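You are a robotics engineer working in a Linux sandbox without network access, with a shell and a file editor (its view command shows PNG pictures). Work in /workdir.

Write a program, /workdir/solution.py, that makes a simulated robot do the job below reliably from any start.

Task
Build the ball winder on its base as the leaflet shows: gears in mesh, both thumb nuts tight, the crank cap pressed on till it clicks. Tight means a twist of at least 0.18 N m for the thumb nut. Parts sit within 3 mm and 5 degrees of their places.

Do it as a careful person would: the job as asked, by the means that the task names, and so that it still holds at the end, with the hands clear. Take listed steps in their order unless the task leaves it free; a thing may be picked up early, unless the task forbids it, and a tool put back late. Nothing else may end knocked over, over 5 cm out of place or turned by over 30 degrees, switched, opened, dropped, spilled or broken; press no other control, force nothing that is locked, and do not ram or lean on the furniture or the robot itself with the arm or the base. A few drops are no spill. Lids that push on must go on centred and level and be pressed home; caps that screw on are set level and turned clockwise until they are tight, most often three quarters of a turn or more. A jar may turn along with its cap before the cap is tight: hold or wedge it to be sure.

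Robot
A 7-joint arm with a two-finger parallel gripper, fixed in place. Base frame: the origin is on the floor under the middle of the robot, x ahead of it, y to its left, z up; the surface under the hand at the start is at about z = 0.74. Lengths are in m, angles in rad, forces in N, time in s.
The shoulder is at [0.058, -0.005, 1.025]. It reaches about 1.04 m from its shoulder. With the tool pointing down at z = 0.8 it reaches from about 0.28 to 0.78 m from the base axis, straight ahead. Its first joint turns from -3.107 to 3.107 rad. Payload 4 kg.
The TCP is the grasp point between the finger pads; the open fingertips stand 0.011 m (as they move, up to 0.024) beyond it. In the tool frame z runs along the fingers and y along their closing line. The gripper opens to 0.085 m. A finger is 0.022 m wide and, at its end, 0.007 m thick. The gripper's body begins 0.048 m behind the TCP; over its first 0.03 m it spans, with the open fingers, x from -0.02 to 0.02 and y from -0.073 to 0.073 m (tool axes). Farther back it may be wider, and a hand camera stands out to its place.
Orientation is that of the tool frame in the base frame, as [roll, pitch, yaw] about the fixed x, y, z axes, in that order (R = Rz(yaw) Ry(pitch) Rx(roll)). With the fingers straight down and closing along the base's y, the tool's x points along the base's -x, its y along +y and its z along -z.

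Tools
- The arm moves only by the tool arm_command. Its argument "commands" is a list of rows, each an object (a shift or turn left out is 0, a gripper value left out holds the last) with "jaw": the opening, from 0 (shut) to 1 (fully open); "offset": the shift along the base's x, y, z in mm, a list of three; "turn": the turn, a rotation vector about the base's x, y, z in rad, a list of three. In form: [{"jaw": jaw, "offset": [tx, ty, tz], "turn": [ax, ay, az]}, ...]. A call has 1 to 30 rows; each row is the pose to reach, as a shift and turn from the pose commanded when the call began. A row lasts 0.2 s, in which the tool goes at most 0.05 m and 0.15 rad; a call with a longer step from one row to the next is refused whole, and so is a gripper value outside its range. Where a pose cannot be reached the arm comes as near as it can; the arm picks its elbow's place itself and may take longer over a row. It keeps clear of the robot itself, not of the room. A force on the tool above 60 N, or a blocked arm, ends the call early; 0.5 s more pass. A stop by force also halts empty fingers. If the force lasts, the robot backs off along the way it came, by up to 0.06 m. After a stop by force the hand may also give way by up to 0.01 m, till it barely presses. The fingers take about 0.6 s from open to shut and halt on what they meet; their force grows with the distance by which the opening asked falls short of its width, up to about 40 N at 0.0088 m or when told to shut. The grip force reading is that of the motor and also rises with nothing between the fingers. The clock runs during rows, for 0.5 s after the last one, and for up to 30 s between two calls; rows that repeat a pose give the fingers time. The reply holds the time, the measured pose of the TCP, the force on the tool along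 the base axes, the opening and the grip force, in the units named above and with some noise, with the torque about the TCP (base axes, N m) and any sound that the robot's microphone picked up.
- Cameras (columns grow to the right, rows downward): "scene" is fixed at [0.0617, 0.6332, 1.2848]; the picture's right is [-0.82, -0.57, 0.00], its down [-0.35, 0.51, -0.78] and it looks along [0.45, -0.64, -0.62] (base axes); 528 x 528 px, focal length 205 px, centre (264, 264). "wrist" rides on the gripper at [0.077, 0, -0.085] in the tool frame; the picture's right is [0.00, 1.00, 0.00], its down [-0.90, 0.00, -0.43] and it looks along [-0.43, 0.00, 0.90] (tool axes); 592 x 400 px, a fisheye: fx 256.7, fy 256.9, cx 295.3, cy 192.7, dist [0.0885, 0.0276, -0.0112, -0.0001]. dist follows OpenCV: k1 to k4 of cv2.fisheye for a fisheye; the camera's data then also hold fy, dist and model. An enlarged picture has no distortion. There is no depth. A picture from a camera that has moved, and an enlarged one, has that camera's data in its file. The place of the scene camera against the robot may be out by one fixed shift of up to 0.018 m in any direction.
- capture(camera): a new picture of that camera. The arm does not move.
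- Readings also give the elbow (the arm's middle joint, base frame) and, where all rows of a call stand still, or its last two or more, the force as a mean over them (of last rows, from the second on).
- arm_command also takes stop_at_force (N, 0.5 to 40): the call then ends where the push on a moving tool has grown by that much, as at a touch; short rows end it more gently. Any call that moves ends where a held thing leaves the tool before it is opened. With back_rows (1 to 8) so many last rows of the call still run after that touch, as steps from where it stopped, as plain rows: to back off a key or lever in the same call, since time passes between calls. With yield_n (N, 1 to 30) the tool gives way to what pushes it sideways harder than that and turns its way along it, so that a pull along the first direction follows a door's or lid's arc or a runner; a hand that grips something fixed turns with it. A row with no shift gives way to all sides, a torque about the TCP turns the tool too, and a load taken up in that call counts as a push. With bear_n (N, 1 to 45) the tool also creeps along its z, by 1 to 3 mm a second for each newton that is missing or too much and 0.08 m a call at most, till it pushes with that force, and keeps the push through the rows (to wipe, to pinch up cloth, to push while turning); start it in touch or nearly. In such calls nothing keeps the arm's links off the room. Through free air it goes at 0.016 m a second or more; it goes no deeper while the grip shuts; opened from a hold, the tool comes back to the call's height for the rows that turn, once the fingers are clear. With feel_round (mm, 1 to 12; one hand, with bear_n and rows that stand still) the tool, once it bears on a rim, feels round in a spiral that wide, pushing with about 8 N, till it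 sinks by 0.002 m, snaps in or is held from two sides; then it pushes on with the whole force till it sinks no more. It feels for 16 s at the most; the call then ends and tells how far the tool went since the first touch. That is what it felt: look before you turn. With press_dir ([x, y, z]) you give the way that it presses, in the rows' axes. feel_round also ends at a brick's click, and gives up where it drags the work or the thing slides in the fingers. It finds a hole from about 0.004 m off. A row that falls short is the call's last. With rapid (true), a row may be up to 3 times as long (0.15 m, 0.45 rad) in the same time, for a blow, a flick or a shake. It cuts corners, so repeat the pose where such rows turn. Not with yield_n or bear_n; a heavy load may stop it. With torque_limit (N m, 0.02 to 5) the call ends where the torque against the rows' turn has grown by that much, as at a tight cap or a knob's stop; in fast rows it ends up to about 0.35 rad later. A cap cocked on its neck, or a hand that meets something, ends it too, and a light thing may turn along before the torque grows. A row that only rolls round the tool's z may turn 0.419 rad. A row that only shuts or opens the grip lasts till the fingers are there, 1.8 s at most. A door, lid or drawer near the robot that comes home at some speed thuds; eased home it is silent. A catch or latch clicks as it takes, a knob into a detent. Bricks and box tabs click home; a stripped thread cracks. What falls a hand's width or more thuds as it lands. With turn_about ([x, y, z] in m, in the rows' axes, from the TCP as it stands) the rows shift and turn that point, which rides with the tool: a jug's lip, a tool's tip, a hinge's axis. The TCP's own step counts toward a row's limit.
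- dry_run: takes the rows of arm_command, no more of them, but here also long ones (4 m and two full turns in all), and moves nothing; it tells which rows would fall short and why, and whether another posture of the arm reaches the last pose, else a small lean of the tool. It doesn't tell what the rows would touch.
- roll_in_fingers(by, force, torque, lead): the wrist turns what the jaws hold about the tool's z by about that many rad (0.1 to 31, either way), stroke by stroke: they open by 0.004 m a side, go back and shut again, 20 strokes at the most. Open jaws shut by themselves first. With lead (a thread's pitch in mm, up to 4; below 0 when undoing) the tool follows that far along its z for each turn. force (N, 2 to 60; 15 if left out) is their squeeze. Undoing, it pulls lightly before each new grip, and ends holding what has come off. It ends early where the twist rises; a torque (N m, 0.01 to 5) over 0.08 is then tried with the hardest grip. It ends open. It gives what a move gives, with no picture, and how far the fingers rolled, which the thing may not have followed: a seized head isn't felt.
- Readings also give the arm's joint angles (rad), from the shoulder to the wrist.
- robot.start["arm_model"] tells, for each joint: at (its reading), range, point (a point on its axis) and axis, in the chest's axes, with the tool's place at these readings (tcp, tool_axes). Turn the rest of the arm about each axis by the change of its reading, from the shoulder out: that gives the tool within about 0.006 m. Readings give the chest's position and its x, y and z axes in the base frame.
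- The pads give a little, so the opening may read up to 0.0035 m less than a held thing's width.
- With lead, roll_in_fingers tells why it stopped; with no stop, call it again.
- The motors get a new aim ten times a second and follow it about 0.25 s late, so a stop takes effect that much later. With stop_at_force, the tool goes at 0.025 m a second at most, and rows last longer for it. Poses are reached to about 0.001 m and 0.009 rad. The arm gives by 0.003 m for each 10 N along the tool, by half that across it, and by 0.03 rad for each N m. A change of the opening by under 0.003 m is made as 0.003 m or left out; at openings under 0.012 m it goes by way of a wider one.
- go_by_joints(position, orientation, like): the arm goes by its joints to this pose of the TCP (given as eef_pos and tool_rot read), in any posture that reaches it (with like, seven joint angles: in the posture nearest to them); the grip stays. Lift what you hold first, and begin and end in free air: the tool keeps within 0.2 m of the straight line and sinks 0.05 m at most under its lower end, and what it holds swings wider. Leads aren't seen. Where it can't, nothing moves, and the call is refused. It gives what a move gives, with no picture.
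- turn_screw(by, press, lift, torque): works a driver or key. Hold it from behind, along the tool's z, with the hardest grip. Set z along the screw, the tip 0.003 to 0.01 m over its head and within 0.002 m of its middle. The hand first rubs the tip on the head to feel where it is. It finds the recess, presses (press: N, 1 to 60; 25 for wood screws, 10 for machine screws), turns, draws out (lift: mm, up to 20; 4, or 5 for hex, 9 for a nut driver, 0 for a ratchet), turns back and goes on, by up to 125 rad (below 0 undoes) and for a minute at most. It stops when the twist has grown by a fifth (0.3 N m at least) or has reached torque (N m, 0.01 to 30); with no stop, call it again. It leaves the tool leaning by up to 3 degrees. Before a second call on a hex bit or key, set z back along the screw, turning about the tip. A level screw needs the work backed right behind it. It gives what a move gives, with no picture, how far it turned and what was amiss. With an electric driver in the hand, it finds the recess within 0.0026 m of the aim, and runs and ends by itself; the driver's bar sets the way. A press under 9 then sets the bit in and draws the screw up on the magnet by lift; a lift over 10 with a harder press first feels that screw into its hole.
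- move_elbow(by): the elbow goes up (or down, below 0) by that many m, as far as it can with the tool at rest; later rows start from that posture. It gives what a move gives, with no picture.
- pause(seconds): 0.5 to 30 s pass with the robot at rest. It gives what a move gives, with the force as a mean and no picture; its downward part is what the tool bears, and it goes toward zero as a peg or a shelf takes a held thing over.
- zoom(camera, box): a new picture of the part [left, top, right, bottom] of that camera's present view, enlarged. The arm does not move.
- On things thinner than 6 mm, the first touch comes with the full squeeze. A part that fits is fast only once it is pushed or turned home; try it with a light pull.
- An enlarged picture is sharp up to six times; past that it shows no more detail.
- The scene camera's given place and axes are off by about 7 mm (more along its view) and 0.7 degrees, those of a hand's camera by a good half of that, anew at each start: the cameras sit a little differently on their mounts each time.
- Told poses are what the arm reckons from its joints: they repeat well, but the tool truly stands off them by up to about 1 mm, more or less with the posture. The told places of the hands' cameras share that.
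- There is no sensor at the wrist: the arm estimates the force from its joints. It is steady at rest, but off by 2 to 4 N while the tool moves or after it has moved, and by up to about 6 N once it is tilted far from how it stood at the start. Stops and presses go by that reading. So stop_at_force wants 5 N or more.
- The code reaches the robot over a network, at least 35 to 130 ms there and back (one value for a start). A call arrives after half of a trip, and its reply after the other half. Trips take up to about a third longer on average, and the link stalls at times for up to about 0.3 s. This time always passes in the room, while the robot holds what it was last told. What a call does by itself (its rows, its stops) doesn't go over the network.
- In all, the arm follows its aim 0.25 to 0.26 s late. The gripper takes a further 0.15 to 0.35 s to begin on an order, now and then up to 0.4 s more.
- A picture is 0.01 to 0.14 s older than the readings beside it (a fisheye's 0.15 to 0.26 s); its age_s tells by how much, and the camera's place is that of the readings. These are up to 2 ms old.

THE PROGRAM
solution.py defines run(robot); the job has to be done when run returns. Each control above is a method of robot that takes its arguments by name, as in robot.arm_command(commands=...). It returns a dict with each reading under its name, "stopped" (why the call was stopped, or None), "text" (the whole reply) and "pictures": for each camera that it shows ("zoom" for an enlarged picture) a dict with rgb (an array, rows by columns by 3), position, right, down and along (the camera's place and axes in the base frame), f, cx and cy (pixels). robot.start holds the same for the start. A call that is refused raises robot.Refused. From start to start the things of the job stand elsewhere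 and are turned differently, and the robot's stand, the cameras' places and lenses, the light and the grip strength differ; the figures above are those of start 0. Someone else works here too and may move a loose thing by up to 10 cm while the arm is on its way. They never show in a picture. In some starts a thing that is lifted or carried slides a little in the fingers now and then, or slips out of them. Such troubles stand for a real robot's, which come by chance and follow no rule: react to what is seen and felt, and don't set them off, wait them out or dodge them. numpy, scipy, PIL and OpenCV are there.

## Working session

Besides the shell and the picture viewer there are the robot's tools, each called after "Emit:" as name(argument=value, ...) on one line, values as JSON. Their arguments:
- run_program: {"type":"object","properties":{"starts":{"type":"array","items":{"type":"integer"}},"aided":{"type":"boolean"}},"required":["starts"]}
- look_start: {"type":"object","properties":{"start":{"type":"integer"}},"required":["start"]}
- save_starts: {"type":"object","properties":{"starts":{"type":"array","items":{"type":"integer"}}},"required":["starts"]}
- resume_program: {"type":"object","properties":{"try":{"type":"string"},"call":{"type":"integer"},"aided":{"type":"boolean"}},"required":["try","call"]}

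Start 0 reads:
time: 0.0
eef_pos: [0.5428, 0.0227, 1.0074]
tool_rot: [-3.141, 0.0, 3.141]
wrist_force: [0.0, 0.0, 0.0]
moment: [0.0, 0.0, 0.0]
gripper_width: 0.0851
grip_force: 0.1
joint angles: [-0.476, 0.607, -0.918, 1.384, 0.48, 1.382, 2.7]
elbow: [0.2663, -0.1151, 1.3729]
chest position: [-0.0002, -0.0, 1.0249]
chest axes: [[1.0, 0.0004, 0.0], [-0.0004, 1.0, 0.0], [0.0, 0.0, 1.0]]
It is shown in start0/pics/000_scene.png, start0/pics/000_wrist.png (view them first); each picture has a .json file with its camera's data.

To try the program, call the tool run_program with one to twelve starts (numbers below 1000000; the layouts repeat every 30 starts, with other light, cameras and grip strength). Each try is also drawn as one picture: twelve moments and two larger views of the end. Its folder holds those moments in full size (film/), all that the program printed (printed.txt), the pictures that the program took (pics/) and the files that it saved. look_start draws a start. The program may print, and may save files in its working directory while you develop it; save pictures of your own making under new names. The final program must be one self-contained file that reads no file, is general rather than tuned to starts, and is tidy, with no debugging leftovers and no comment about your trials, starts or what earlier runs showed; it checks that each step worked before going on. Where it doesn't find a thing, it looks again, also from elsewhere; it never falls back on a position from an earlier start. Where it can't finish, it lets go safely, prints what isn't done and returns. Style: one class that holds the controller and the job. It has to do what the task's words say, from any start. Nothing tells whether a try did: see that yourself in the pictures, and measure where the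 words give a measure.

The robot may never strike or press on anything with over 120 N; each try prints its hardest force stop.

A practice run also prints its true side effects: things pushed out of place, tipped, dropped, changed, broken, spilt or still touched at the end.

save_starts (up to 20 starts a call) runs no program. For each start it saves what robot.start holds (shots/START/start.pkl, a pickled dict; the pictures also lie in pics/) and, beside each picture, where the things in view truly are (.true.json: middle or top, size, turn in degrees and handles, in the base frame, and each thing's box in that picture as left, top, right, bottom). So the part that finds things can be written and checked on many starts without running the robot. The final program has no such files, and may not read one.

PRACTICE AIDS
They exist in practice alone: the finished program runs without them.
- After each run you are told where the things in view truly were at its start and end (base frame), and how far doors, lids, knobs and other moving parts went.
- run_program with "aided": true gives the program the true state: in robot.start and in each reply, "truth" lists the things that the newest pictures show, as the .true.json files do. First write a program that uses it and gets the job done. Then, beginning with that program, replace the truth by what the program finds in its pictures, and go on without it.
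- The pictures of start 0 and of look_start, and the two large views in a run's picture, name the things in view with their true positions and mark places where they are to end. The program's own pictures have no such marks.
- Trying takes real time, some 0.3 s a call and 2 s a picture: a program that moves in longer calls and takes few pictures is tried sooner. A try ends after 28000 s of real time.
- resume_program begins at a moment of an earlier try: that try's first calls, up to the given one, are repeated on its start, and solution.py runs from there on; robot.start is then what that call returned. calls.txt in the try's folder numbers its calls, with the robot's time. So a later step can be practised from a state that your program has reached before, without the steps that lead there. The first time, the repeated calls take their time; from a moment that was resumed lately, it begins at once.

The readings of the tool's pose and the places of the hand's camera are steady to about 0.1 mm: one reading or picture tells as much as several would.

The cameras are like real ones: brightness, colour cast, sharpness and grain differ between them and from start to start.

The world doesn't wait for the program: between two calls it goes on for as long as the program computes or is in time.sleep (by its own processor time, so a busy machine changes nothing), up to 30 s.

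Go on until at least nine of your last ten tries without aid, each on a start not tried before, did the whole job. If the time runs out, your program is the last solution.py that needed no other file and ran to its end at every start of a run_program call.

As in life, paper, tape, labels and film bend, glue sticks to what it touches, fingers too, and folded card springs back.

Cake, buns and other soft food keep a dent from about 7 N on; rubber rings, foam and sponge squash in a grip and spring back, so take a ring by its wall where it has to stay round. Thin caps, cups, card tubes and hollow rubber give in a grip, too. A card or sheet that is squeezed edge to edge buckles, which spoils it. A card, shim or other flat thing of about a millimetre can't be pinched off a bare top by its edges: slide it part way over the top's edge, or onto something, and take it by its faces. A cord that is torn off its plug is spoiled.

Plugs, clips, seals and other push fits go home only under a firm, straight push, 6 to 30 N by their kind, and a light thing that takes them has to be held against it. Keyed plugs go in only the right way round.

```bash
cd /workdir; ls -laR . | head -50; cat start0/pics/*.json; nproc; free -g; python3 -c "import cv2, scipy, numpy; print(cv2.__version__, scipy.__version__, numpy.__version__)"; pip list 2>/dev/null
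```

```text
.:
total 16
drwxr-xr-x  4 agent agent 4096 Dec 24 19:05 .
drwxr-xr-x 22 root  root  4096 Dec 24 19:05 ..
drwxr-xr-x  2 agent agent 4096 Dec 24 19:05 pics
drwxr-xr-x  3 agent agent 4096 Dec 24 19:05 start0

./pics:
total 8
drwxr-xr-x 2 agent agent 4096 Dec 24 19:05 .
drwxr-xr-x 4 agent agent 4096 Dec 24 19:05 ..

./start0:
total 12
drwxr-xr-x 3 agent agent 4096 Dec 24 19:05 .
drwxr-xr-x 4 agent agent 4096 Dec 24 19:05 ..
drwxr-xr-x 2 agent agent 4096 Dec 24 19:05 pics

./start0/pics:
total 764
drwxr-xr-x 2 agent agent   4096 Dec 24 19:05 .
drwxr-xr-x 3 agent agent   4096 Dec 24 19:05 ..
-rw-r--r-- 1 agent agent    199 Jan  1  1970 000_scene.json
-rw-r--r-- 1 agent agent 397471 Jan  1  1970 000_scene.png
-rw-r--r-- 1 agent agent    273 Jan  1  1970 000_wrist.json
-rw-r--r-- 1 agent agent 364464 Jan  1  1970 000_wrist.png
{"position": [0.0617, 0.6332, 1.2848], "right": [-0.8212, -0.5706, 0.0], "down": [-0.3548, 0.5106, -0.7832], "along": [0.4469, -0.6432, -0.6218], "f": 205.0, "cx": 264.0, "cy": 264.0, "age_s": 0.089}{"position": [0.4656, 0.0225, 1.0908], "right": [-0.0001, 1.0, 0.0004], "down": [0.9024, -0.0001, 0.4308], "along": [0.4308, 0.0004, -0.9024], "f": 256.7, "cx": 295.3, "cy": 192.7, "fy": 256.9, "dist": [0.0885, 0.0276, -0.0112, -0.0001], "model": "fisheye", "age_s": 0.217}2
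               total        used        free      shared  buff/cache   available
Mem:               3           0           3           0           0           3
Swap:              0           0           0
4.12.0 1.16.1 2.3.5
```

View /workdir/start0/pics/000_scene.png

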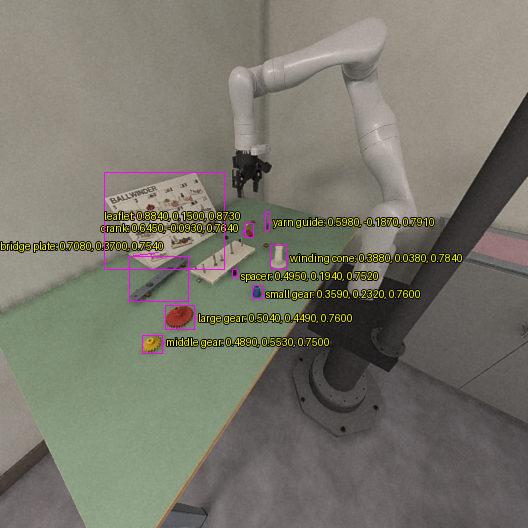

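View /workdir/start0/pics/000_wrist.png

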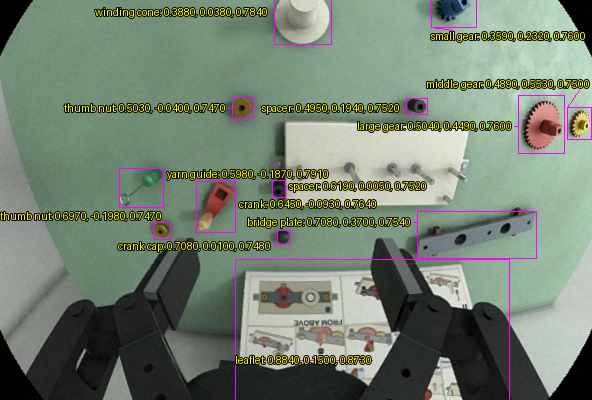

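Emit:
save_starts(starts=[0,1,2,3,4,5,6,7,8,9,10,11,12,13,14,15,16,17,18,19])

```text
shots/0: start.pkl, pics/000_scene.true.json, pics/000_wrist.true.json
shots/1: start.pkl, pics/000_scene.true.json, pics/000_wrist.true.json
shots/2: start.pkl, pics/000_scene.true.json, pics/000_wrist.true.json
shots/3: start.pkl, pics/000_scene.true.json, pics/000_wrist.true.json
shots/4: start.pkl, pics/000_scene.true.json, pics/000_wrist.true.json
shots/5: start.pkl, pics/000_scene.true.json, pics/000_wrist.true.json
shots/6: start.pkl, pics/000_scene.true.json, pics/000_wrist.true.json
shots/7: start.pkl, pics/000_scene.true.json, pics/000_wrist.true.json
shots/8: start.pkl, pics/000_scene.true.json, pics/000_wrist.true.json
shots/9: start.pkl, pics/000_scene.true.json, pics/000_wrist.true.json
shots/10: start.pkl, pics/000_scene.true.json, pics/000_wrist.true.json
shots/11: start.pkl, pics/000_scene.true.json, pics/000_wrist.true.json
shots/12: start.pkl, pics/000_scene.true.json, pics/000_wrist.true.json
shots/13: start.pkl, pics/000_scene.true.json, pics/000_wrist.true.json
shots/14: start.pkl, pics/000_scene.true.json, pics/000_wrist.true.json
shots/15: start.pkl, pics/000_scene.true.json, pics/000_wrist.true.json
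shots/16: start.pkl, pics/000_scene.true.json, pics/000_wrist.true.json
shots/17: start.pkl, pics/000_scene.true.json, pics/000_wrist.true.json
shots/18: start.pkl, pics/000_scene.true.json, pics/000_wrist.true.json
shots/19: start.pkl, pics/000_scene.true.json, pics/000_wrist.true.json
```

Emit:
look_start(start=0)

```text
time: 0.0
eef_pos: [0.5428, 0.0227, 1.0074]
tool_rot: [-3.141, 0.0, 3.141]
wrist_force: [0.0, 0.0, 0.0]
moment: [0.0, 0.0, 0.0]
gripper_width: 0.0851
grip_force: 0.1
joint angles: [-0.476, 0.607, -0.918, 1.384, 0.48, 1.382, 2.7]
elbow: [0.2663, -0.1151, 1.3729]
chest position: [-0.0002, -0.0, 1.0249]
chest axes: [[1.0, 0.0004, 0.0], [-0.0004, 1.0, 0.0], [0.0, 0.0, 1.0]]
pictures: runs/002_start0/pics/000_scene.png, runs/002_start0/pics/000_wrist.png
```

```bash
cd /workdir; ls -R runs shots/0; python3 -m json.tool shots/0/pics/000_scene.true.json | tr -d ' \n' | sed 's/},{/},\n{/g'; echo; echo; python3 -m json.tool shots/0/pics/000_wrist.true.json | tr -d ' \n' | sed 's/},{/},\n{/g'; echo; python3 -c "
import pickle
d=pickle.load(open('shots/0/start.pkl','rb'))
for k,v in d.items():
    if k=='pictures':
        for c,p in v.items(): print(c,{a:(b if a!='rgb' else b.shape) for a,b in p.items()})
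    else: print(k,v)
"; which gcc g++ cc; python3 --version; python3 -c "import matplotlib" ; python3 -c "import numba"; python3 -c "import torch"; python3 -c "import sklearn"
```

```text
runs:
002_start0

runs/002_start0:
pics

runs/002_start0/pics:
000_scene.json
000_scene.png
000_wrist.json
000_wrist.png

shots/0:
pics
start.pkl

shots/0/pics:
000_scene.json
000_scene.png
000_scene.true.json
000_wrist.json
000_wrist.png
000_wrist.true.json
{"time_s":0.0,"things":[{"name":"largegear","centre":[0.504,0.449,0.76],"size":[0.084,0.084,0.041],"yaw":-165.0,"tilt":0,"foot_top_z":[0.74,0.781],"box":[165,305,194,329]},
{"name":"middlegear","centre":[0.489,0.553,0.75],"size":[0.049,0.049,0.021],"yaw":160.0,"tilt":0,"foot_top_z":[0.74,0.761],"box":[142,335,162,353]},
{"name":"smallgear","centre":[0.359,0.232,0.76],"size":[0.034,0.034,0.041],"yaw":38.0,"tilt":0,"foot_top_z":[0.74,0.781],"box":[252,285,262,298]},
{"name":"bridgeplate","centre":[0.708,0.37,0.754],"size":[0.256,0.04,0.005],"yaw":-79.0,"tilt":0,"foot_top_z":[0.752,0.757],"box":[129,256,188,301]},
{"name":"spacer","centre":[0.619,0.005,0.752],"size":[0.018,0.018,0.024],"yaw":91.0,"tilt":0,"foot_top_z":[0.74,0.764]},
{"name":"spacer","centre":[0.495,0.194,0.752],"size":[0.018,0.018,0.024],"yaw":163.0,"tilt":0,"foot_top_z":[0.74,0.764],"box":[232,269,237,276]},
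{"name":"crank","centre":[0.645,-0.093,0.764],"size":[0.067,0.027,0.048],"yaw":-35.0,"tilt":0,"foot_top_z":[0.74,0.788],"box":[245,223,253,237]},
{"name":"windingcone","centre":[0.388,0.038,0.784],"size":[0.068,0.068,0.088],"yaw":52.0,"tilt":0,"foot_top_z":[0.74,0.828],"box":[270,245,286,269]},
{"name":"yarnguide","centre":[0.598,-0.187,0.791],"size":[0.02,0.02,0.101],"yaw":-72.0,"tilt":0,"foot_top_z":[0.74,0.841],"box":[265,211,269,230]},
{"name":"thumbnut","centre":[0.697,-0.198,0.747],"size":[0.026,0.026,0.015],"yaw":111.0,"tilt":0,"foot_top_z":[0.74,0.755]},
{"name":"thumbnut","centre":[0.503,-0.04,0.747],"size":[0.026,0.026,0.015],"yaw":179.0,"tilt":0,"foot_top_z":[0.74,0.755]},
{"name":"crankcap","centre":[0.708,0.01,0.748],"size":[0.02,0.02,0.016],"yaw":44.0,"tilt":0,"foot_top_z":[0.74,0.756]},
{"name":"leaflet","centre":[0.884,0.15,0.873],"size":[0.42,0.193,0.265],"yaw":-90.0,"tilt":0,"foot_top_z":[0.74,1.005],"box":[104,172,224,269]}]}

{"time_s":0.0,"things":[{"name":"largegear","centre":[0.504,0.449,0.76],"size":[0.084,0.084,0.041],"yaw":-165.0,"tilt":0,"foot_top_z":[0.74,0.781],"box":[518,95,564,153]},
{"name":"middlegear","centre":[0.489,0.553,0.75],"size":[0.049,0.049,0.021],"yaw":160.0,"tilt":0,"foot_top_z":[0.74,0.761],"box":[567,107,591,139]},
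{"name":"smallgear","centre":[0.359,0.232,0.76],"size":[0.034,0.034,0.041],"yaw":38.0,"tilt":0,"foot_top_z":[0.74,0.781],"box":[431,-13,476,27]},
{"name":"bridgeplate","centre":[0.708,0.37,0.754],"size":[0.256,0.04,0.005],"yaw":-79.0,"tilt":0,"foot_top_z":[0.752,0.757],"box":[417,211,536,258]},
{"name":"spacer","centre":[0.619,0.005,0.752],"size":[0.018,0.018,0.024],"yaw":91.0,"tilt":0,"foot_top_z":[0.74,0.764],"box":[272,180,285,197]},
{"name":"spacer","centre":[0.495,0.194,0.752],"size":[0.018,0.018,0.024],"yaw":163.0,"tilt":0,"foot_top_z":[0.74,0.764],"box":[406,98,427,114]},
{"name":"crank","centre":[0.645,-0.093,0.764],"size":[0.067,0.027,0.048],"yaw":-35.0,"tilt":0,"foot_top_z":[0.74,0.788],"box":[196,181,235,232]},
{"name":"windingcone","centre":[0.388,0.038,0.784],"size":[0.068,0.068,0.088],"yaw":52.0,"tilt":0,"foot_top_z":[0.74,0.828],"box":[274,-17,331,44]},
{"name":"yarnguide","centre":[0.598,-0.187,0.791],"size":[0.02,0.02,0.101],"yaw":-72.0,"tilt":0,"foot_top_z":[0.74,0.841],"box":[119,168,163,207]},
{"name":"thumbnut","centre":[0.697,-0.198,0.747],"size":[0.026,0.026,0.015],"yaw":111.0,"tilt":0,"foot_top_z":[0.74,0.755],"box":[153,222,170,239]},
{"name":"thumbnut","centre":[0.503,-0.04,0.747],"size":[0.026,0.026,0.015],"yaw":179.0,"tilt":0,"foot_top_z":[0.74,0.755],"box":[232,97,253,118]},
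{"name":"crankcap","centre":[0.708,0.01,0.748],"size":[0.02,0.02,0.016],"yaw":44.0,"tilt":0,"foot_top_z":[0.74,0.756],"box":[277,230,290,244]},
{"name":"leaflet","centre":[0.884,0.15,0.873],"size":[0.42,0.193,0.265],"yaw":-90.0,"tilt":0,"foot_top_z":[0.74,1.005],"box":[235,259,509,457]}]}
stopped None
text time: 0.0
eef_pos: [0.5428, 0.0227, 1.0074]
tool_rot: [-3.141, 0.0, 3.141]
wrist_force: [0.0, 0.0, 0.0]
moment: [0.0, 0.0, 0.0]
gripper_width: 0.0851
grip_force: 0.1
joint angles: [-0.476, 0.607, -0.918, 1.384, 0.48, 1.382, 2.7]
elbow: [0.2663, -0.1151, 1.3729]
chest position: [-0.0002, -0.0, 1.0249]
chest axes: [[1.0, 0.0004, 0.0], [-0.0004, 1.0, 0.0], [0.0, 0.0, 1.0]]
time 0.0
eef_pos [0.5428, 0.0227, 1.0074]
tool_rot [-3.141, 0.0, 3.141]
wrist_force [0.0, 0.0, 0.0]
moment [0.0, 0.0, 0.0]
gripper_width 0.0851
grip_force 0.1
joint angles [-0.476, 0.607, -0.918, 1.384, 0.48, 1.382, 2.7]
elbow [0.2663, -0.1151, 1.3729]
chest position [-0.0002, -0.0, 1.0249]
chest axes [[1.0, 0.0004, 0.0], [-0.0004, 1.0, 0.0], [0.0, 0.0, 1.0]]
scene {'position': array([0.0617, 0.6332, 1.2848]), 'right': array([-0.8212, -0.5706,  0.    ]), 'down': array([-0.3548,  0.5106, -0.7832]), 'along': array([ 0.4469, -0.6432, -0.6218]), 'f': 205.0, 'cx': 264.0, 'cy': 264.0, 'age_s': 0.089, 'rgb': (528, 528, 3)}
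wrist {'position': array([0.4656, 0.0225, 1.0908]), 'right': array([-1.e-04,  1.e+00,  4.e-04]), 'down': array([ 9.024e-01, -1.000e-04,  4.308e-01]), 'along': array([ 4.308e-01,  4.000e-04, -9.024e-01]), 'f': 256.7, 'cx': 295.3, 'cy': 192.7, 'fy': 256.9, 'dist': array([ 0.0885,  0.0276, -0.0112, -0.0001]), 'model': 'fisheye', 'age_s': 0.217, 'rgb': (400, 592, 3)}
arm_model {'at': [-0.47613, 0.60703, -0.91752, 1.3837, 0.47944, 1.38213, 2.6995], 'range': [[-3.05433, 3.05433], [-2.19911, 2.19911], [-3.05433, 3.05433], [0.03491, 2.53073], [-3.05433, 3.05433], [-2.04204, 2.04204], [-3.05433, 3.05433]], 'point': [[0.06, 0.0, -0.1284], [0.0575, -0.0048, 0.0], [0.1613, -0.0655, 0.1728], [0.266, -0.1151, 0.3485], [0.4491, -0.0222, 0.3122], [0.5431, 0.0224, 0.2923], [0.543, 0.0226, 0.1248]], 'axis': [[0.0, 0.0, 1.0], [0.4584, 0.8888, 0.0], [-0.507, 0.2615, -0.8213], [-0.3011, 0.8391, 0.453], [-0.8878, -0.42, 0.188], [-0.4276, 0.904, 0.0], [0.0003, 0.0002, 1.0]], 'slides': [False, False, False, False, False, False, False], 'tcp': [0.5429, 0.0225, -0.0172], 'tool_axes': [[-1.0, 0.0002, 0.0003], [0.0002, 1.0, -0.0002], [-0.0003, -0.0002, -1.0]]}
Python 3.13.15which: no gcc in (/usr/local/sbin:/usr/local/bin:/usr/sbin:/usr/bin:/sbin:/bin)
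which: no g++ in (/usr/local/sbin:/usr/local/bin:/usr/sbin:/usr/bin:/sbin:/bin)
which: no cc in (/usr/local/sbin:/usr/local/bin:/usr/sbin:/usr/bin:/sbin:/bin)
Traceback (most recent call last):
  File "<string>", line 1, in <module>
    import matplotlib
ModuleNotFoundError: No module named 'matplotlib'
Traceback (most recent call last):
  File "<string>", line 1, in <module>
    import numba
ModuleNotFoundError: No module named 'numba'
Traceback (most recent call last):
  File "<string>", line 1, in <module>
    import torch
ModuleNotFoundError: No module named 'torch'
Traceback (most recent call last):
  File "<string>", line 1, in <module>
    import sklearn
ModuleNotFoundError: No module named 'sklearn'
```

```bash
cd /workdir; cat > montage.py <<'E'
import sys,cv2,numpy as np
def montage(files,out,cols=3,scale=1.0,label=True):
    ims=[cv2.imread(f) if isinstance(f,str) else f for f in files]
    ims=[cv2.resize(i,None,fx=scale,fy=scale,interpolation=cv2.INTER_CUBIC if scale>1 else cv2.INTER_AREA) for i in ims]
    h=max(i.shape[0] for i in ims);w=max(i.shape[1] for i in ims)
    rows=(len(ims)+cols-1)//cols
    M=np.zeros((rows*h,cols*w,3),np.uint8)
    for k,i in enumerate(ims):
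        i=i.copy()
        if label and isinstance(files[k],str): cv2.putText(i,files[k][-28:],(3,12),0,0.4,(0,255,255),1)
        M[k//cols*h:k//cols*h+i.shape[0],k%cols*w:k%cols*w+i.shape[1]]=i
    cv2.imwrite(out,M)
if __name__=='__main__':
    montage(sys.argv[4:],sys.argv[1],int(sys.argv[2]),float(sys.argv[3]))
E
python3 montage.py /tmp/m.png 3 1 shots/{0,1,2,3,4,5,6,7,8,9,10,11}/pics/000_wrist.png; python3 montage.py /tmp/m2.png 3 1 shots/{1,2,3,4,5,6}/pics/000_scene.png
```

```text
(no output)
```

View /tmp/m.png

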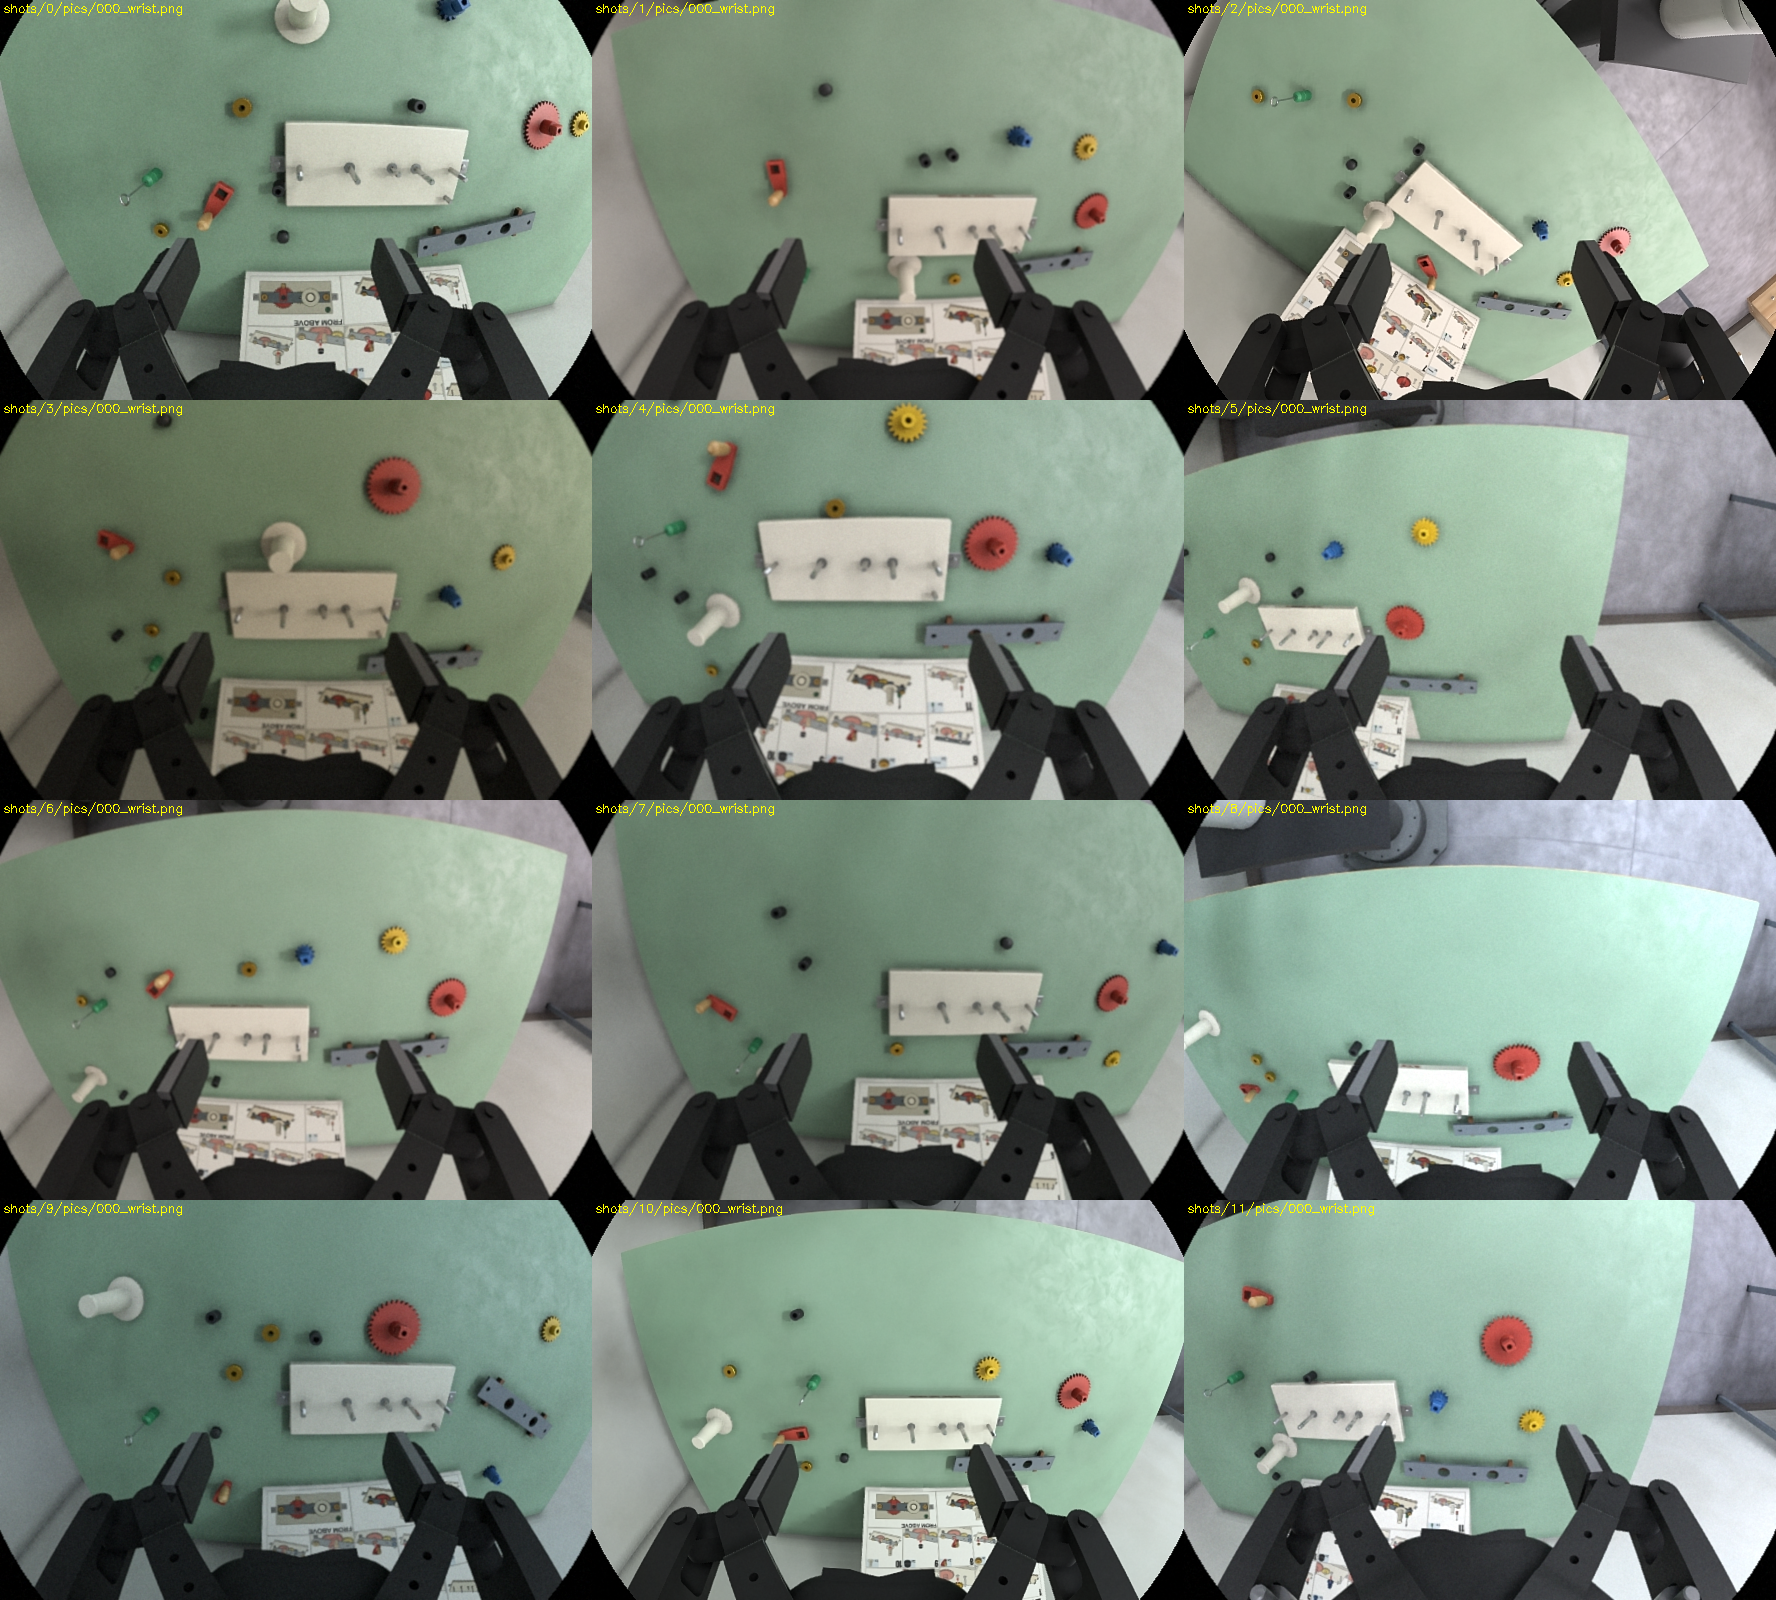

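View /tmp/m2.png

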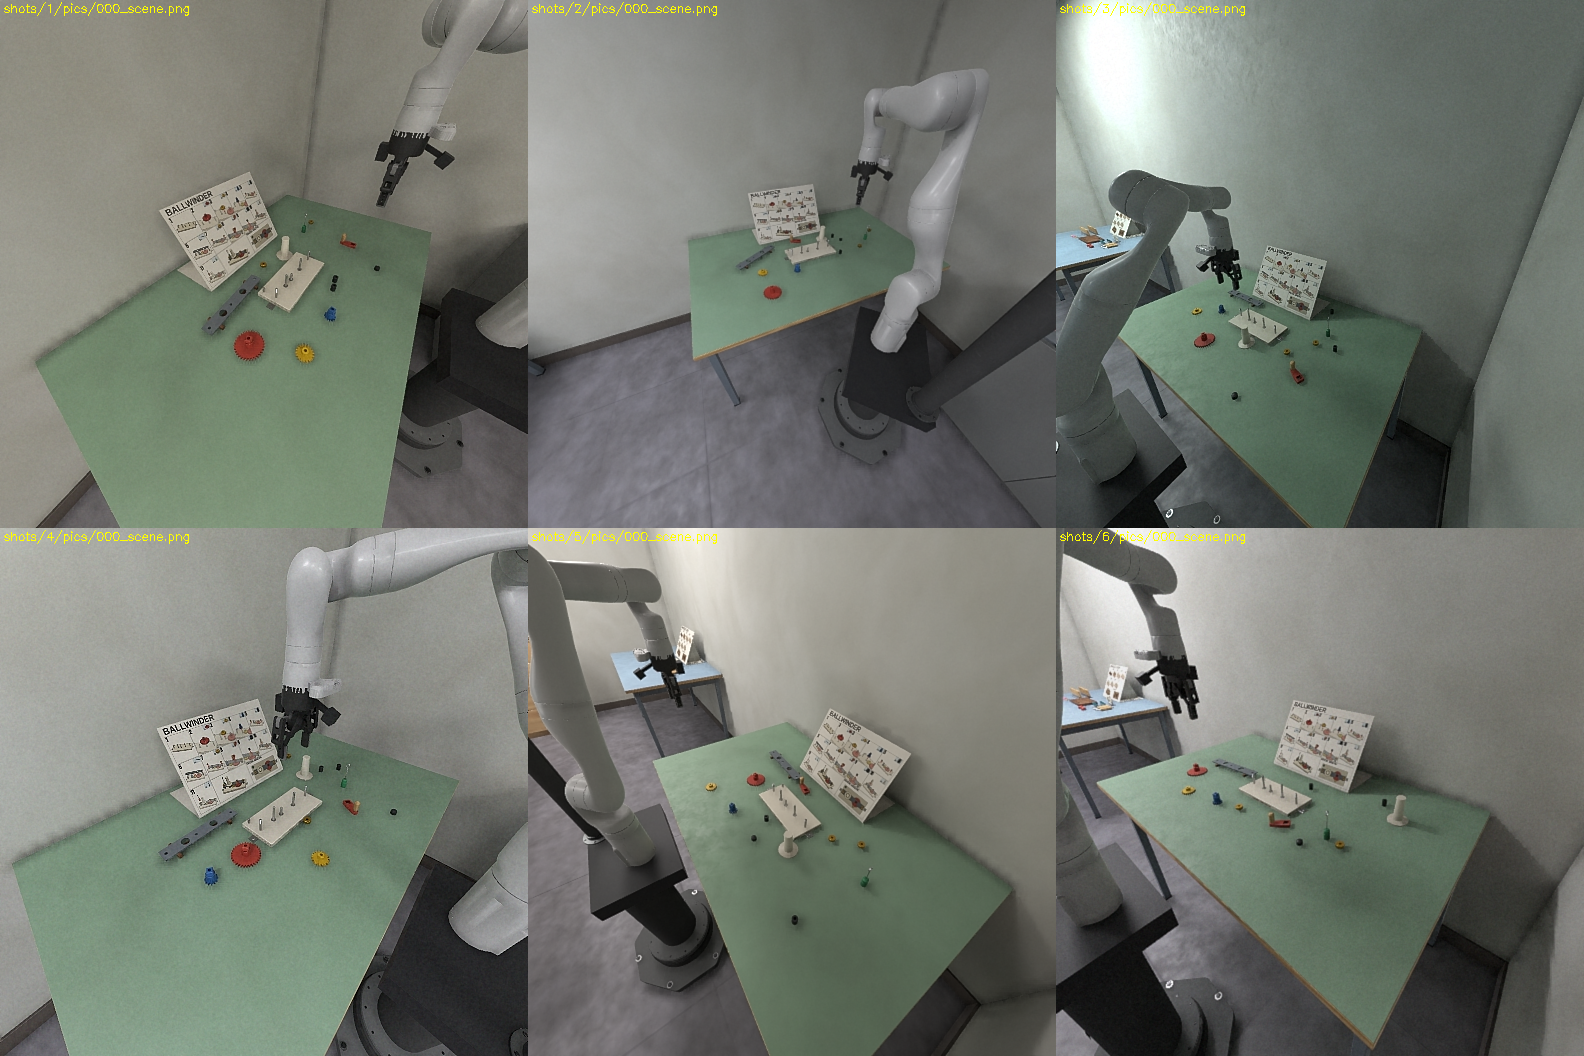

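Emit:
save_starts(starts=[20,21,22,23,24,25,26,27,28,29,30,31,32,33,34,35,36,37,38,39])

```text
shots/20: start.pkl, pics/000_scene.true.json, pics/000_wrist.true.json
shots/21: start.pkl, pics/000_scene.true.json, pics/000_wrist.true.json
shots/22: start.pkl, pics/000_scene.true.json, pics/000_wrist.true.json
shots/23: start.pkl, pics/000_scene.true.json, pics/000_wrist.true.json
shots/24: start.pkl, pics/000_scene.true.json, pics/000_wrist.true.json
shots/25: start.pkl, pics/000_scene.true.json, pics/000_wrist.true.json
shots/26: start.pkl, pics/000_scene.true.json, pics/000_wrist.true.json
shots/27: start.pkl, pics/000_scene.true.json, pics/000_wrist.true.json
shots/28: start.pkl, pics/000_scene.true.json, pics/000_wrist.true.json
shots/29: start.pkl, pics/000_scene.true.json, pics/000_wrist.true.json
shots/30: start.pkl, pics/000_scene.true.json, pics/000_wrist.true.json
shots/31: start.pkl, pics/000_scene.true.json, pics/000_wrist.true.json
shots/32: start.pkl, pics/000_scene.true.json, pics/000_wrist.true.json
shots/33: start.pkl, pics/000_scene.true.json, pics/000_wrist.true.json
shots/34: start.pkl, pics/000_scene.true.json, pics/000_wrist.true.json
shots/35: start.pkl, pics/000_scene.true.json, pics/000_wrist.true.json
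shots/36: start.pkl, pics/000_scene.true.json, pics/000_wrist.true.json
shots/37: start.pkl, pics/000_scene.true.json, pics/000_wrist.true.json
shots/38: start.pkl, pics/000_scene.true.json, pics/000_wrist.true.json
shots/39: start.pkl, pics/000_scene.true.json, pics/000_wrist.true.json
```

```bash
cd /workdir; cat > solution.py <<'E'
import numpy as np, cv2, pickle
from scipy.spatial.transform import Rotation as Rot
def run(robot):
    s=robot.start
    p=np.array(s['eef_pos']); R=Rot.from_euler('xyz',s['tool_rot'])
    def move(pt,Rt,jaw=None):
        nonlocal p,R
        d=np.array(pt)-p; rv=(Rt*R.inv()).as_rotvec()
        n=int(max(1,np.ceil(np.linalg.norm(d)/0.04),np.ceil(np.linalg.norm(rv)/0.14)))
        rows=[{'offset':list(d*1000*(k+1)/n),'turn':list(rv*(k+1)/n)} for k in range(n)]
        rows+= [rows[-1]]*2
        r=robot.arm_command(commands=rows)
        p=np.array(pt);R=Rt
        print(r['text'], list(r.keys()), list(r['pictures'].keys()))
        return r
    D=Rot.from_euler('xyz',[np.pi,0,np.pi])
    move([0.62,0.15,1.0],Rot.from_rotvec([0,-0.5,0])*D)
    r=robot.capture(camera='wrist')
    print(r['text'])
    for box in ([100,0,500,270],[130,20,300,140],[290,20,460,140],[130,130,300,250],[290,130,460,250]):
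        r=robot.zoom(camera='wrist',box=box)
        z=r['pictures']['zoom']
        print({a:(b if a!='rgb' else b.shape) for a,b in z.items()})
E
python3 - <<'E'
import json,pickle,numpy as np
for s in range(30):
    try: d=pickle.load(open(f'/workdir/shots/{s}/start.pkl','rb'))
    except: continue
    t=json.load(open(f'/workdir/shots/{s}/pics/000_scene.true.json'))['things']
    w=d['pictures']['wrist']
    print(s,d['eef_pos'],d['tool_rot'],d['chest position'],w['rgb'].shape,round(w['f']),w.get('model'),d['pictures']['scene']['rgb'].shape,d['pictures']['scene']['f'],len(t),[ (x['centre'],x['yaw']) for x in t if x['name']=='leaflet'])
E
```

```text
0 [0.5428, 0.0227, 1.0074] [-3.141, 0.0, 3.141] [-0.0002, -0.0, 1.0249] (400, 592, 3) 257 fisheye (528, 528, 3) 205.0 13 [([0.884, 0.15, 0.873], -90.0)]
1 [0.4598, 0.0143, 1.0487] [3.141, 0.0, -3.142] [0.0002, -0.0002, 1.0248] (400, 592, 3) 257 fisheye (528, 528, 3) 200.3 11 []
2 [0.2757, -0.3672, 1.1121] [3.141, 0.0, 3.141] [-0.0002, -0.0001, 1.0249] (400, 592, 3) 257 fisheye (528, 528, 3) 202.3 12 []
3 [0.507, 0.0758, 1.0336] [3.14, 0.0, -3.14] [0.0, 0.0, 1.0249] (400, 592, 3) 257 fisheye (528, 528, 3) 230.7 13 [([0.907, 0.133, 0.873], -91.0)]
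4 [0.5394, 0.0436, 1.0171] [-3.141, 0.0, 3.141] [-0.0001, 0.0001, 1.025] (400, 592, 3) 257 fisheye (528, 528, 3) 241.7 14 [([0.865, -0.007, 0.873], -91.0)]
5 [0.3555, 0.2919, 1.1017] [3.14, 0.0, 3.141] [-0.0002, -0.0, 1.0249] (400, 592, 3) 257 fisheye (528, 528, 3) 238.8 12 []
6 [0.4302, 0.1592, 1.0758] [-3.141, 0.0, 3.142] [0.0001, -0.0, 1.0247] (400, 592, 3) 257 fisheye (528, 528, 3) 274.4 12 []
7 [0.4593, -0.0323, 1.0504] [3.14, 0.0, 3.14] [-0.0, -0.0001, 1.0248] (400, 592, 3) 257 fisheye (528, 528, 3) 197.4 11 []
8 [0.2893, 0.3573, 1.0082] [-3.14, 0.0, 3.141] [0.0, 0.0, 1.0248] (400, 592, 3) 257 fisheye (528, 528, 3) 209.7 12 []
9 [0.4761, 0.025, 1.0261] [3.141, 0.0, -3.14] [-0.0001, -0.0001, 1.0249] (400, 592, 3) 257 fisheye (528, 528, 3) 222.6 12 []
10 [0.4369, -0.1436, 1.1031] [-3.141, 0.0, 3.142] [0.0001, 0.0, 1.0248] (400, 592, 3) 257 fisheye (528, 528, 3) 240.4 12 []
11 [0.4314, 0.3301, 1.0568] [3.142, 0.0, -3.141] [0.0, 0.0001, 1.0246] (400, 592, 3) 257 fisheye (528, 528, 3) 211.8 11 []
12 [0.2553, -0.3822, 1.0539] [-3.141, 0.002, 3.14] [-0.0001, 0.0002, 1.0248] (400, 592, 3) 257 fisheye (528, 528, 3) 244.9 12 []
13 [0.2753, 0.3684, 1.0351] [3.14, 0.0, -3.14] [0.0003, 0.0, 1.0249] (400, 592, 3) 257 fisheye (528, 528, 3) 232.1 12 []
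14 [0.4251, 0.1758, 1.034] [3.142, 0.0, -3.14] [0.0, 0.0001, 1.0247] (400, 592, 3) 257 fisheye (528, 528, 3) 208.2 13 []
15 [0.4315, 0.159, 1.1025] [-3.142, 0.0, -3.142] [-0.0, 0.0002, 1.0249] (400, 592, 3) 257 fisheye (528, 528, 3) 257.5 12 []
16 [0.4343, 0.0122, 1.0937] [3.14, 0.002, 3.14] [0.0001, 0.0, 1.0248] (400, 592, 3) 257 fisheye (528, 528, 3) 212.7 12 []
17 [0.4336, 0.1527, 1.0939] [3.14, 0.0, 3.138] [0.0002, -0.0002, 1.0249] (400, 592, 3) 257 fisheye (528, 528, 3) 272.2 12 []
18 [0.3958, 0.2467, 1.1105] [3.141, 0.003, -3.14] [0.0001, 0.0, 1.0249] (400, 592, 3) 257 fisheye (528, 528, 3) 229.5 12 []
19 [0.4169, 0.1938, 1.0086] [3.141, 0.001, -3.14] [0.0001, -0.0, 1.0247] (400, 592, 3) 257 fisheye (528, 528, 3) 261.8 13 []
20 [0.4904, 0.0894, 1.0722] [-3.142, 0.0, 3.141] [0.0, -0.0002, 1.0246] (400, 592, 3) 257 fisheye (528, 528, 3) 198.7 12 []
21 [0.2788, 0.3224, 1.0494] [3.142, 0.0, -3.141] [-0.0001, 0.0002, 1.0249] (400, 592, 3) 257 fisheye (528, 528, 3) 266.2 12 []
22 [0.3928, 0.1605, 1.0129] [3.141, -0.002, 3.14] [0.0, 0.0001, 1.0249] (400, 592, 3) 257 fisheye (528, 528, 3) 217.3 12 []
23 [0.4481, 0.1039, 1.0565] [3.141, 0.0, -3.138] [-0.0, -0.0001, 1.0249] (400, 592, 3) 257 fisheye (528, 528, 3) 271.8 13 []
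24 [0.4645, -0.282, 1.0569] [-3.141, 0.002, -3.138] [-0.0, -0.0, 1.0248] (400, 592, 3) 257 fisheye (528, 528, 3) 209.0 12 []
25 [0.4093, 0.1349, 1.0708] [3.14, 0.002, 3.141] [0.0002, 0.0, 1.0248] (400, 592, 3) 257 fisheye (528, 528, 3) 202.7 11 []
26 [0.4385, 0.1388, 1.0296] [3.142, 0.0, 3.141] [-0.0001, 0.0, 1.0247] (400, 592, 3) 257 fisheye (528, 528, 3) 256.6 12 []
27 [0.4385, 0.1982, 1.0604] [-3.14, 0.0, -3.14] [0.0001, 0.0001, 1.0247] (400, 592, 3) 257 fisheye (528, 528, 3) 255.0 12 []
28 [0.3557, 0.2916, 1.0804] [3.14, 0.0, -3.141] [0.0, 0.0001, 1.0247] (400, 592, 3) 257 fisheye (528, 528, 3) 261.5 12 []
29 [0.4002, -0.1913, 1.0996] [-3.142, 0.0, 3.141] [-0.0001, -0.0, 1.0248] (400, 592, 3) 257 fisheye (528, 528, 3) 238.5 12 []
```

Emit:
run_program(starts=[0], aided=true)

```text
start 0: the program ran to its end; ended at 2 s after 7 calls; force stops 0; side effects: none; picture: runs/004_start0/film.png
truly, at the start (base frame, m): large gear middle [0.504, 0.449, 0.76], turned -165.0 degrees; middle gear middle [0.489, 0.553, 0.75], turned 160.0 degrees; small gear middle [0.359, 0.232, 0.76], turned 38.0 degrees; bridge plate middle [0.708, 0.37, 0.754], turned -79.0 degrees; spacer middle [0.619, 0.005, 0.752], turned 91.0 degrees; spacer middle [0.495, 0.194, 0.752], turned 163.0 degrees; crank middle [0.645, -0.093, 0.764], turned -35.0 degrees; winding cone middle [0.388, 0.038, 0.784], turned 52.0 degrees; yarn guide middle [0.598, -0.187, 0.791], turned -72.0 degrees; thumb nut middle [0.697, -0.198, 0.747], turned 111.0 degrees; thumb nut middle [0.503, -0.04, 0.747], turned 179.0 degrees; crank cap middle [0.708, 0.01, 0.748], turned 44.0 degrees; leaflet middle [0.884, 0.15, 0.873], turned -90.0 degrees
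truly, at the end (base frame, m): large gear middle [0.504, 0.449, 0.76], turned -165.0 degrees; middle gear middle [0.489, 0.553, 0.75], turned 160.0 degrees; small gear middle [0.359, 0.232, 0.76], turned 38.0 degrees; bridge plate middle [0.708, 0.37, 0.754], turned -79.0 degrees; spacer middle [0.619, 0.005, 0.752], turned 91.0 degrees; spacer middle [0.495, 0.194, 0.752], turned 163.0 degrees; crank middle [0.645, -0.093, 0.764], turned -35.0 degrees; winding cone middle [0.388, 0.038, 0.784], turned 52.0 degrees; yarn guide middle [0.598, -0.187, 0.791], turned -72.0 degrees; thumb nut middle [0.697, -0.198, 0.747], turned 111.0 degrees; thumb nut middle [0.503, -0.04, 0.747], turned 179.0 degrees; crank cap middle [0.708, 0.01, 0.748], turned 44.0 degrees; leaflet middle [0.884, 0.15, 0.873], turned -90.0 degrees; plate rest middle [0.708, 0.37, 0.746], turned -79.0 degrees
time: 1.8
eef_pos: [0.6203, 0.1496, 1.0001]
tool_rot: [3.14, 0.501, 3.136]
wrist_force: [1.3, 0.3, -0.8]
mean force: [2.04, 0.45, -0.84]
moment: [0.02, -0.1, 0.05]
gripper_width: 0.0851
grip_force: 0.1
joint angles: [-0.168, 0.501, -0.771, 1.639, 0.813, 0.808, 2.19]
elbow: [0.254, -0.04, 1.3959]
joints allow a turn about the tool's z of: [6.283, -1.047]
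chest position: [-0.0002, -0.0, 1.0249]
chest axes: [[1.0, 0.0, 0.0], [0.0, 1.0, 0.0], [0.0, 0.0, 1.0]] ['stopped', 'text', 'time', 'eef_pos', 'tool_rot', 'wrist_force', 'mean force', 'moment', 'gripper_width', 'grip_force', 'joint angles', 'elbow', "joints allow a turn about the tool's z of", 'chest position', 'chest axes', 'truth', 'pictures'] []
taken
{'position': array([0.5115, 0.1497, 1.0358]), 'right': array([0.0039, 1.    , 0.0025]), 'down': array([ 0.5839, -0.0043,  0.8118]), 'along': array([ 0.8118, -0.0016, -0.584 ]), 'f': 274.1, 'cx': 286.0, 'cy': 389.8, 'age_s': 0.217, 'rgb': (592, 592, 3)}
{'position': array([0.5115, 0.1497, 1.0358]), 'right': array([0.0038, 1.    , 0.0025]), 'down': array([ 0.5839, -0.0042,  0.8118]), 'along': array([ 0.8118, -0.0016, -0.584 ]), 'f': 712.0, 'cx': 577.3, 'cy': 670.9, 'age_s': 0.21, 'rgb': (592, 592, 3)}
{'position': array([0.5115, 0.1497, 1.0358]), 'right': array([0.0038, 1.    , 0.0025]), 'down': array([ 0.5838, -0.0042,  0.8118]), 'along': array([ 0.8118, -0.0016, -0.5839]), 'f': 713.2, 'cx': 16.4, 'cy': 671.2, 'age_s': 0.214, 'rgb': (592, 592, 3)}
{'position': array([0.5115, 0.1497, 1.0358]), 'right': array([0.0037, 1.    , 0.0025]), 'down': array([ 0.5838, -0.0042,  0.8118]), 'along': array([ 0.8118, -0.0015, -0.5839]), 'f': 795.0, 'cx': 577.0, 'cy': 305.6, 'age_s': 0.207, 'rgb': (592, 592, 3)}
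{'position': array([0.5115, 0.1497, 1.0358]), 'right': array([0.0037, 1.    , 0.0025]), 'down': array([ 0.5838, -0.0041,  0.8119]), 'along': array([ 0.8119, -0.0015, -0.5839]), 'f': 795.9, 'cx': 16.4, 'cy': 305.4, 'age_s': 0.2, 'rgb': (592, 592, 3)}
```

```bash
cd /workdir; ls -R runs/004_start0; cat runs/004_start0/calls.txt
```

```text
runs/004_start0:
calls.txt
film
film.png
pics
printed.txt
solution.py

runs/004_start0/film:
00_0s.png
01_0s.png
02_0s.png
03_0s.png
04_0s.png
05_0s.png
06_2s.png
07_2s.png
08_2s.png
09_2s.png
10_2s.png
11_2s.png

runs/004_start0/pics:
000_scene.json
000_scene.png
000_wrist.json
000_wrist.png
002_wrist.json
002_wrist.png
003_zoom.json
003_zoom.png
004_zoom.json
004_zoom.png
005_zoom.json
005_zoom.png
006_zoom.json
006_zoom.png
007_zoom.json
007_zoom.png
1 1.8 s arm_command
2 1.8 s capture
3 1.9 s zoom
4 1.9 s zoom
5 2.0 s zoom
6 2.1 s zoom
7 2.1 s zoom
```

View /workdir/runs/004_start0/film.png

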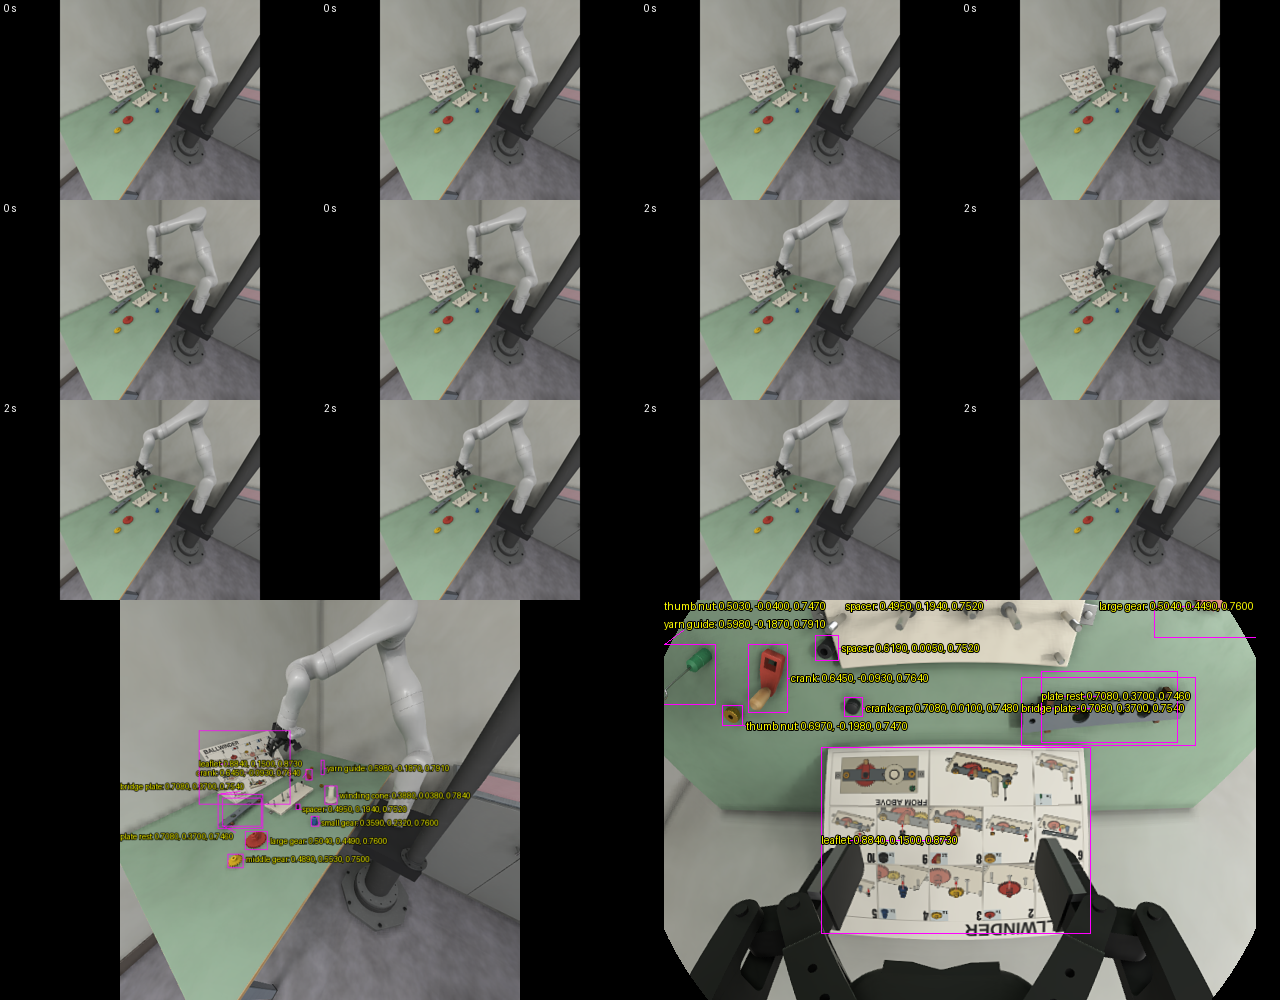

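```bash
cd /workdir; cat > solution.py <<'E'
import numpy as np, cv2, pickle
from scipy.spatial.transform import Rotation as Rot
def run(robot):
    s=robot.start
    p=np.array(s['eef_pos']); R=Rot.from_euler('xyz',s['tool_rot'])
    def move(pt,Rt,jaw=None):
        nonlocal p,R
        d=np.array(pt)-p; rv=(Rt*R.inv()).as_rotvec()
        n=int(max(1,np.ceil(np.linalg.norm(d)/0.04),np.ceil(np.linalg.norm(rv)/0.14)))
        rows=[{'offset':list(d*1000*(k+1)/n),'turn':list(rv*(k+1)/n)} for k in range(n)]
        rows+= [rows[-1]]*2
        r=robot.arm_command(commands=rows)
        p=np.array(pt);R=Rt
        return r
    def zoomat(P,half):
        c=robot.capture(camera='wrist')['pictures']['wrist'] if zoomat.c is None else zoomat.c
        zoomat.c=c
        d=np.array(P)-c['position']; v=np.array([d@c['right'],d@c['down'],d@c['along']])
        uv=cv2.fisheye.projectPoints(v.reshape(1,1,3),np.zeros(3),np.zeros(3),np.array([[c['f'],0,c['cx']],[0,c['fy'],c['cy']],[0,0,1]]),c['dist'])[0].ravel()
        return robot.zoom(camera='wrist',box=[int(uv[0]-half),int(uv[1]-half),int(uv[0]+half),int(uv[1]+half)])
    D=Rot.from_euler('xyz',[np.pi,0,np.pi])
    move([0.66,0.15,1.0],Rot.from_rotvec([0,-0.8,0])*D); zoomat.c=None
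    for z,x in ((0.93,0.90),(0.82,0.85)):
        for y in (0.27,0.15,0.03):
            zoomat([x,y,z],62)
    move([0.60,0.12,0.90],D); zoomat.c=None
    for y in (0.03,0.09,0.15,0.21,0.27):
        zoomat([0.6,y,0.77],50)
E
```

```text
(no output)
```

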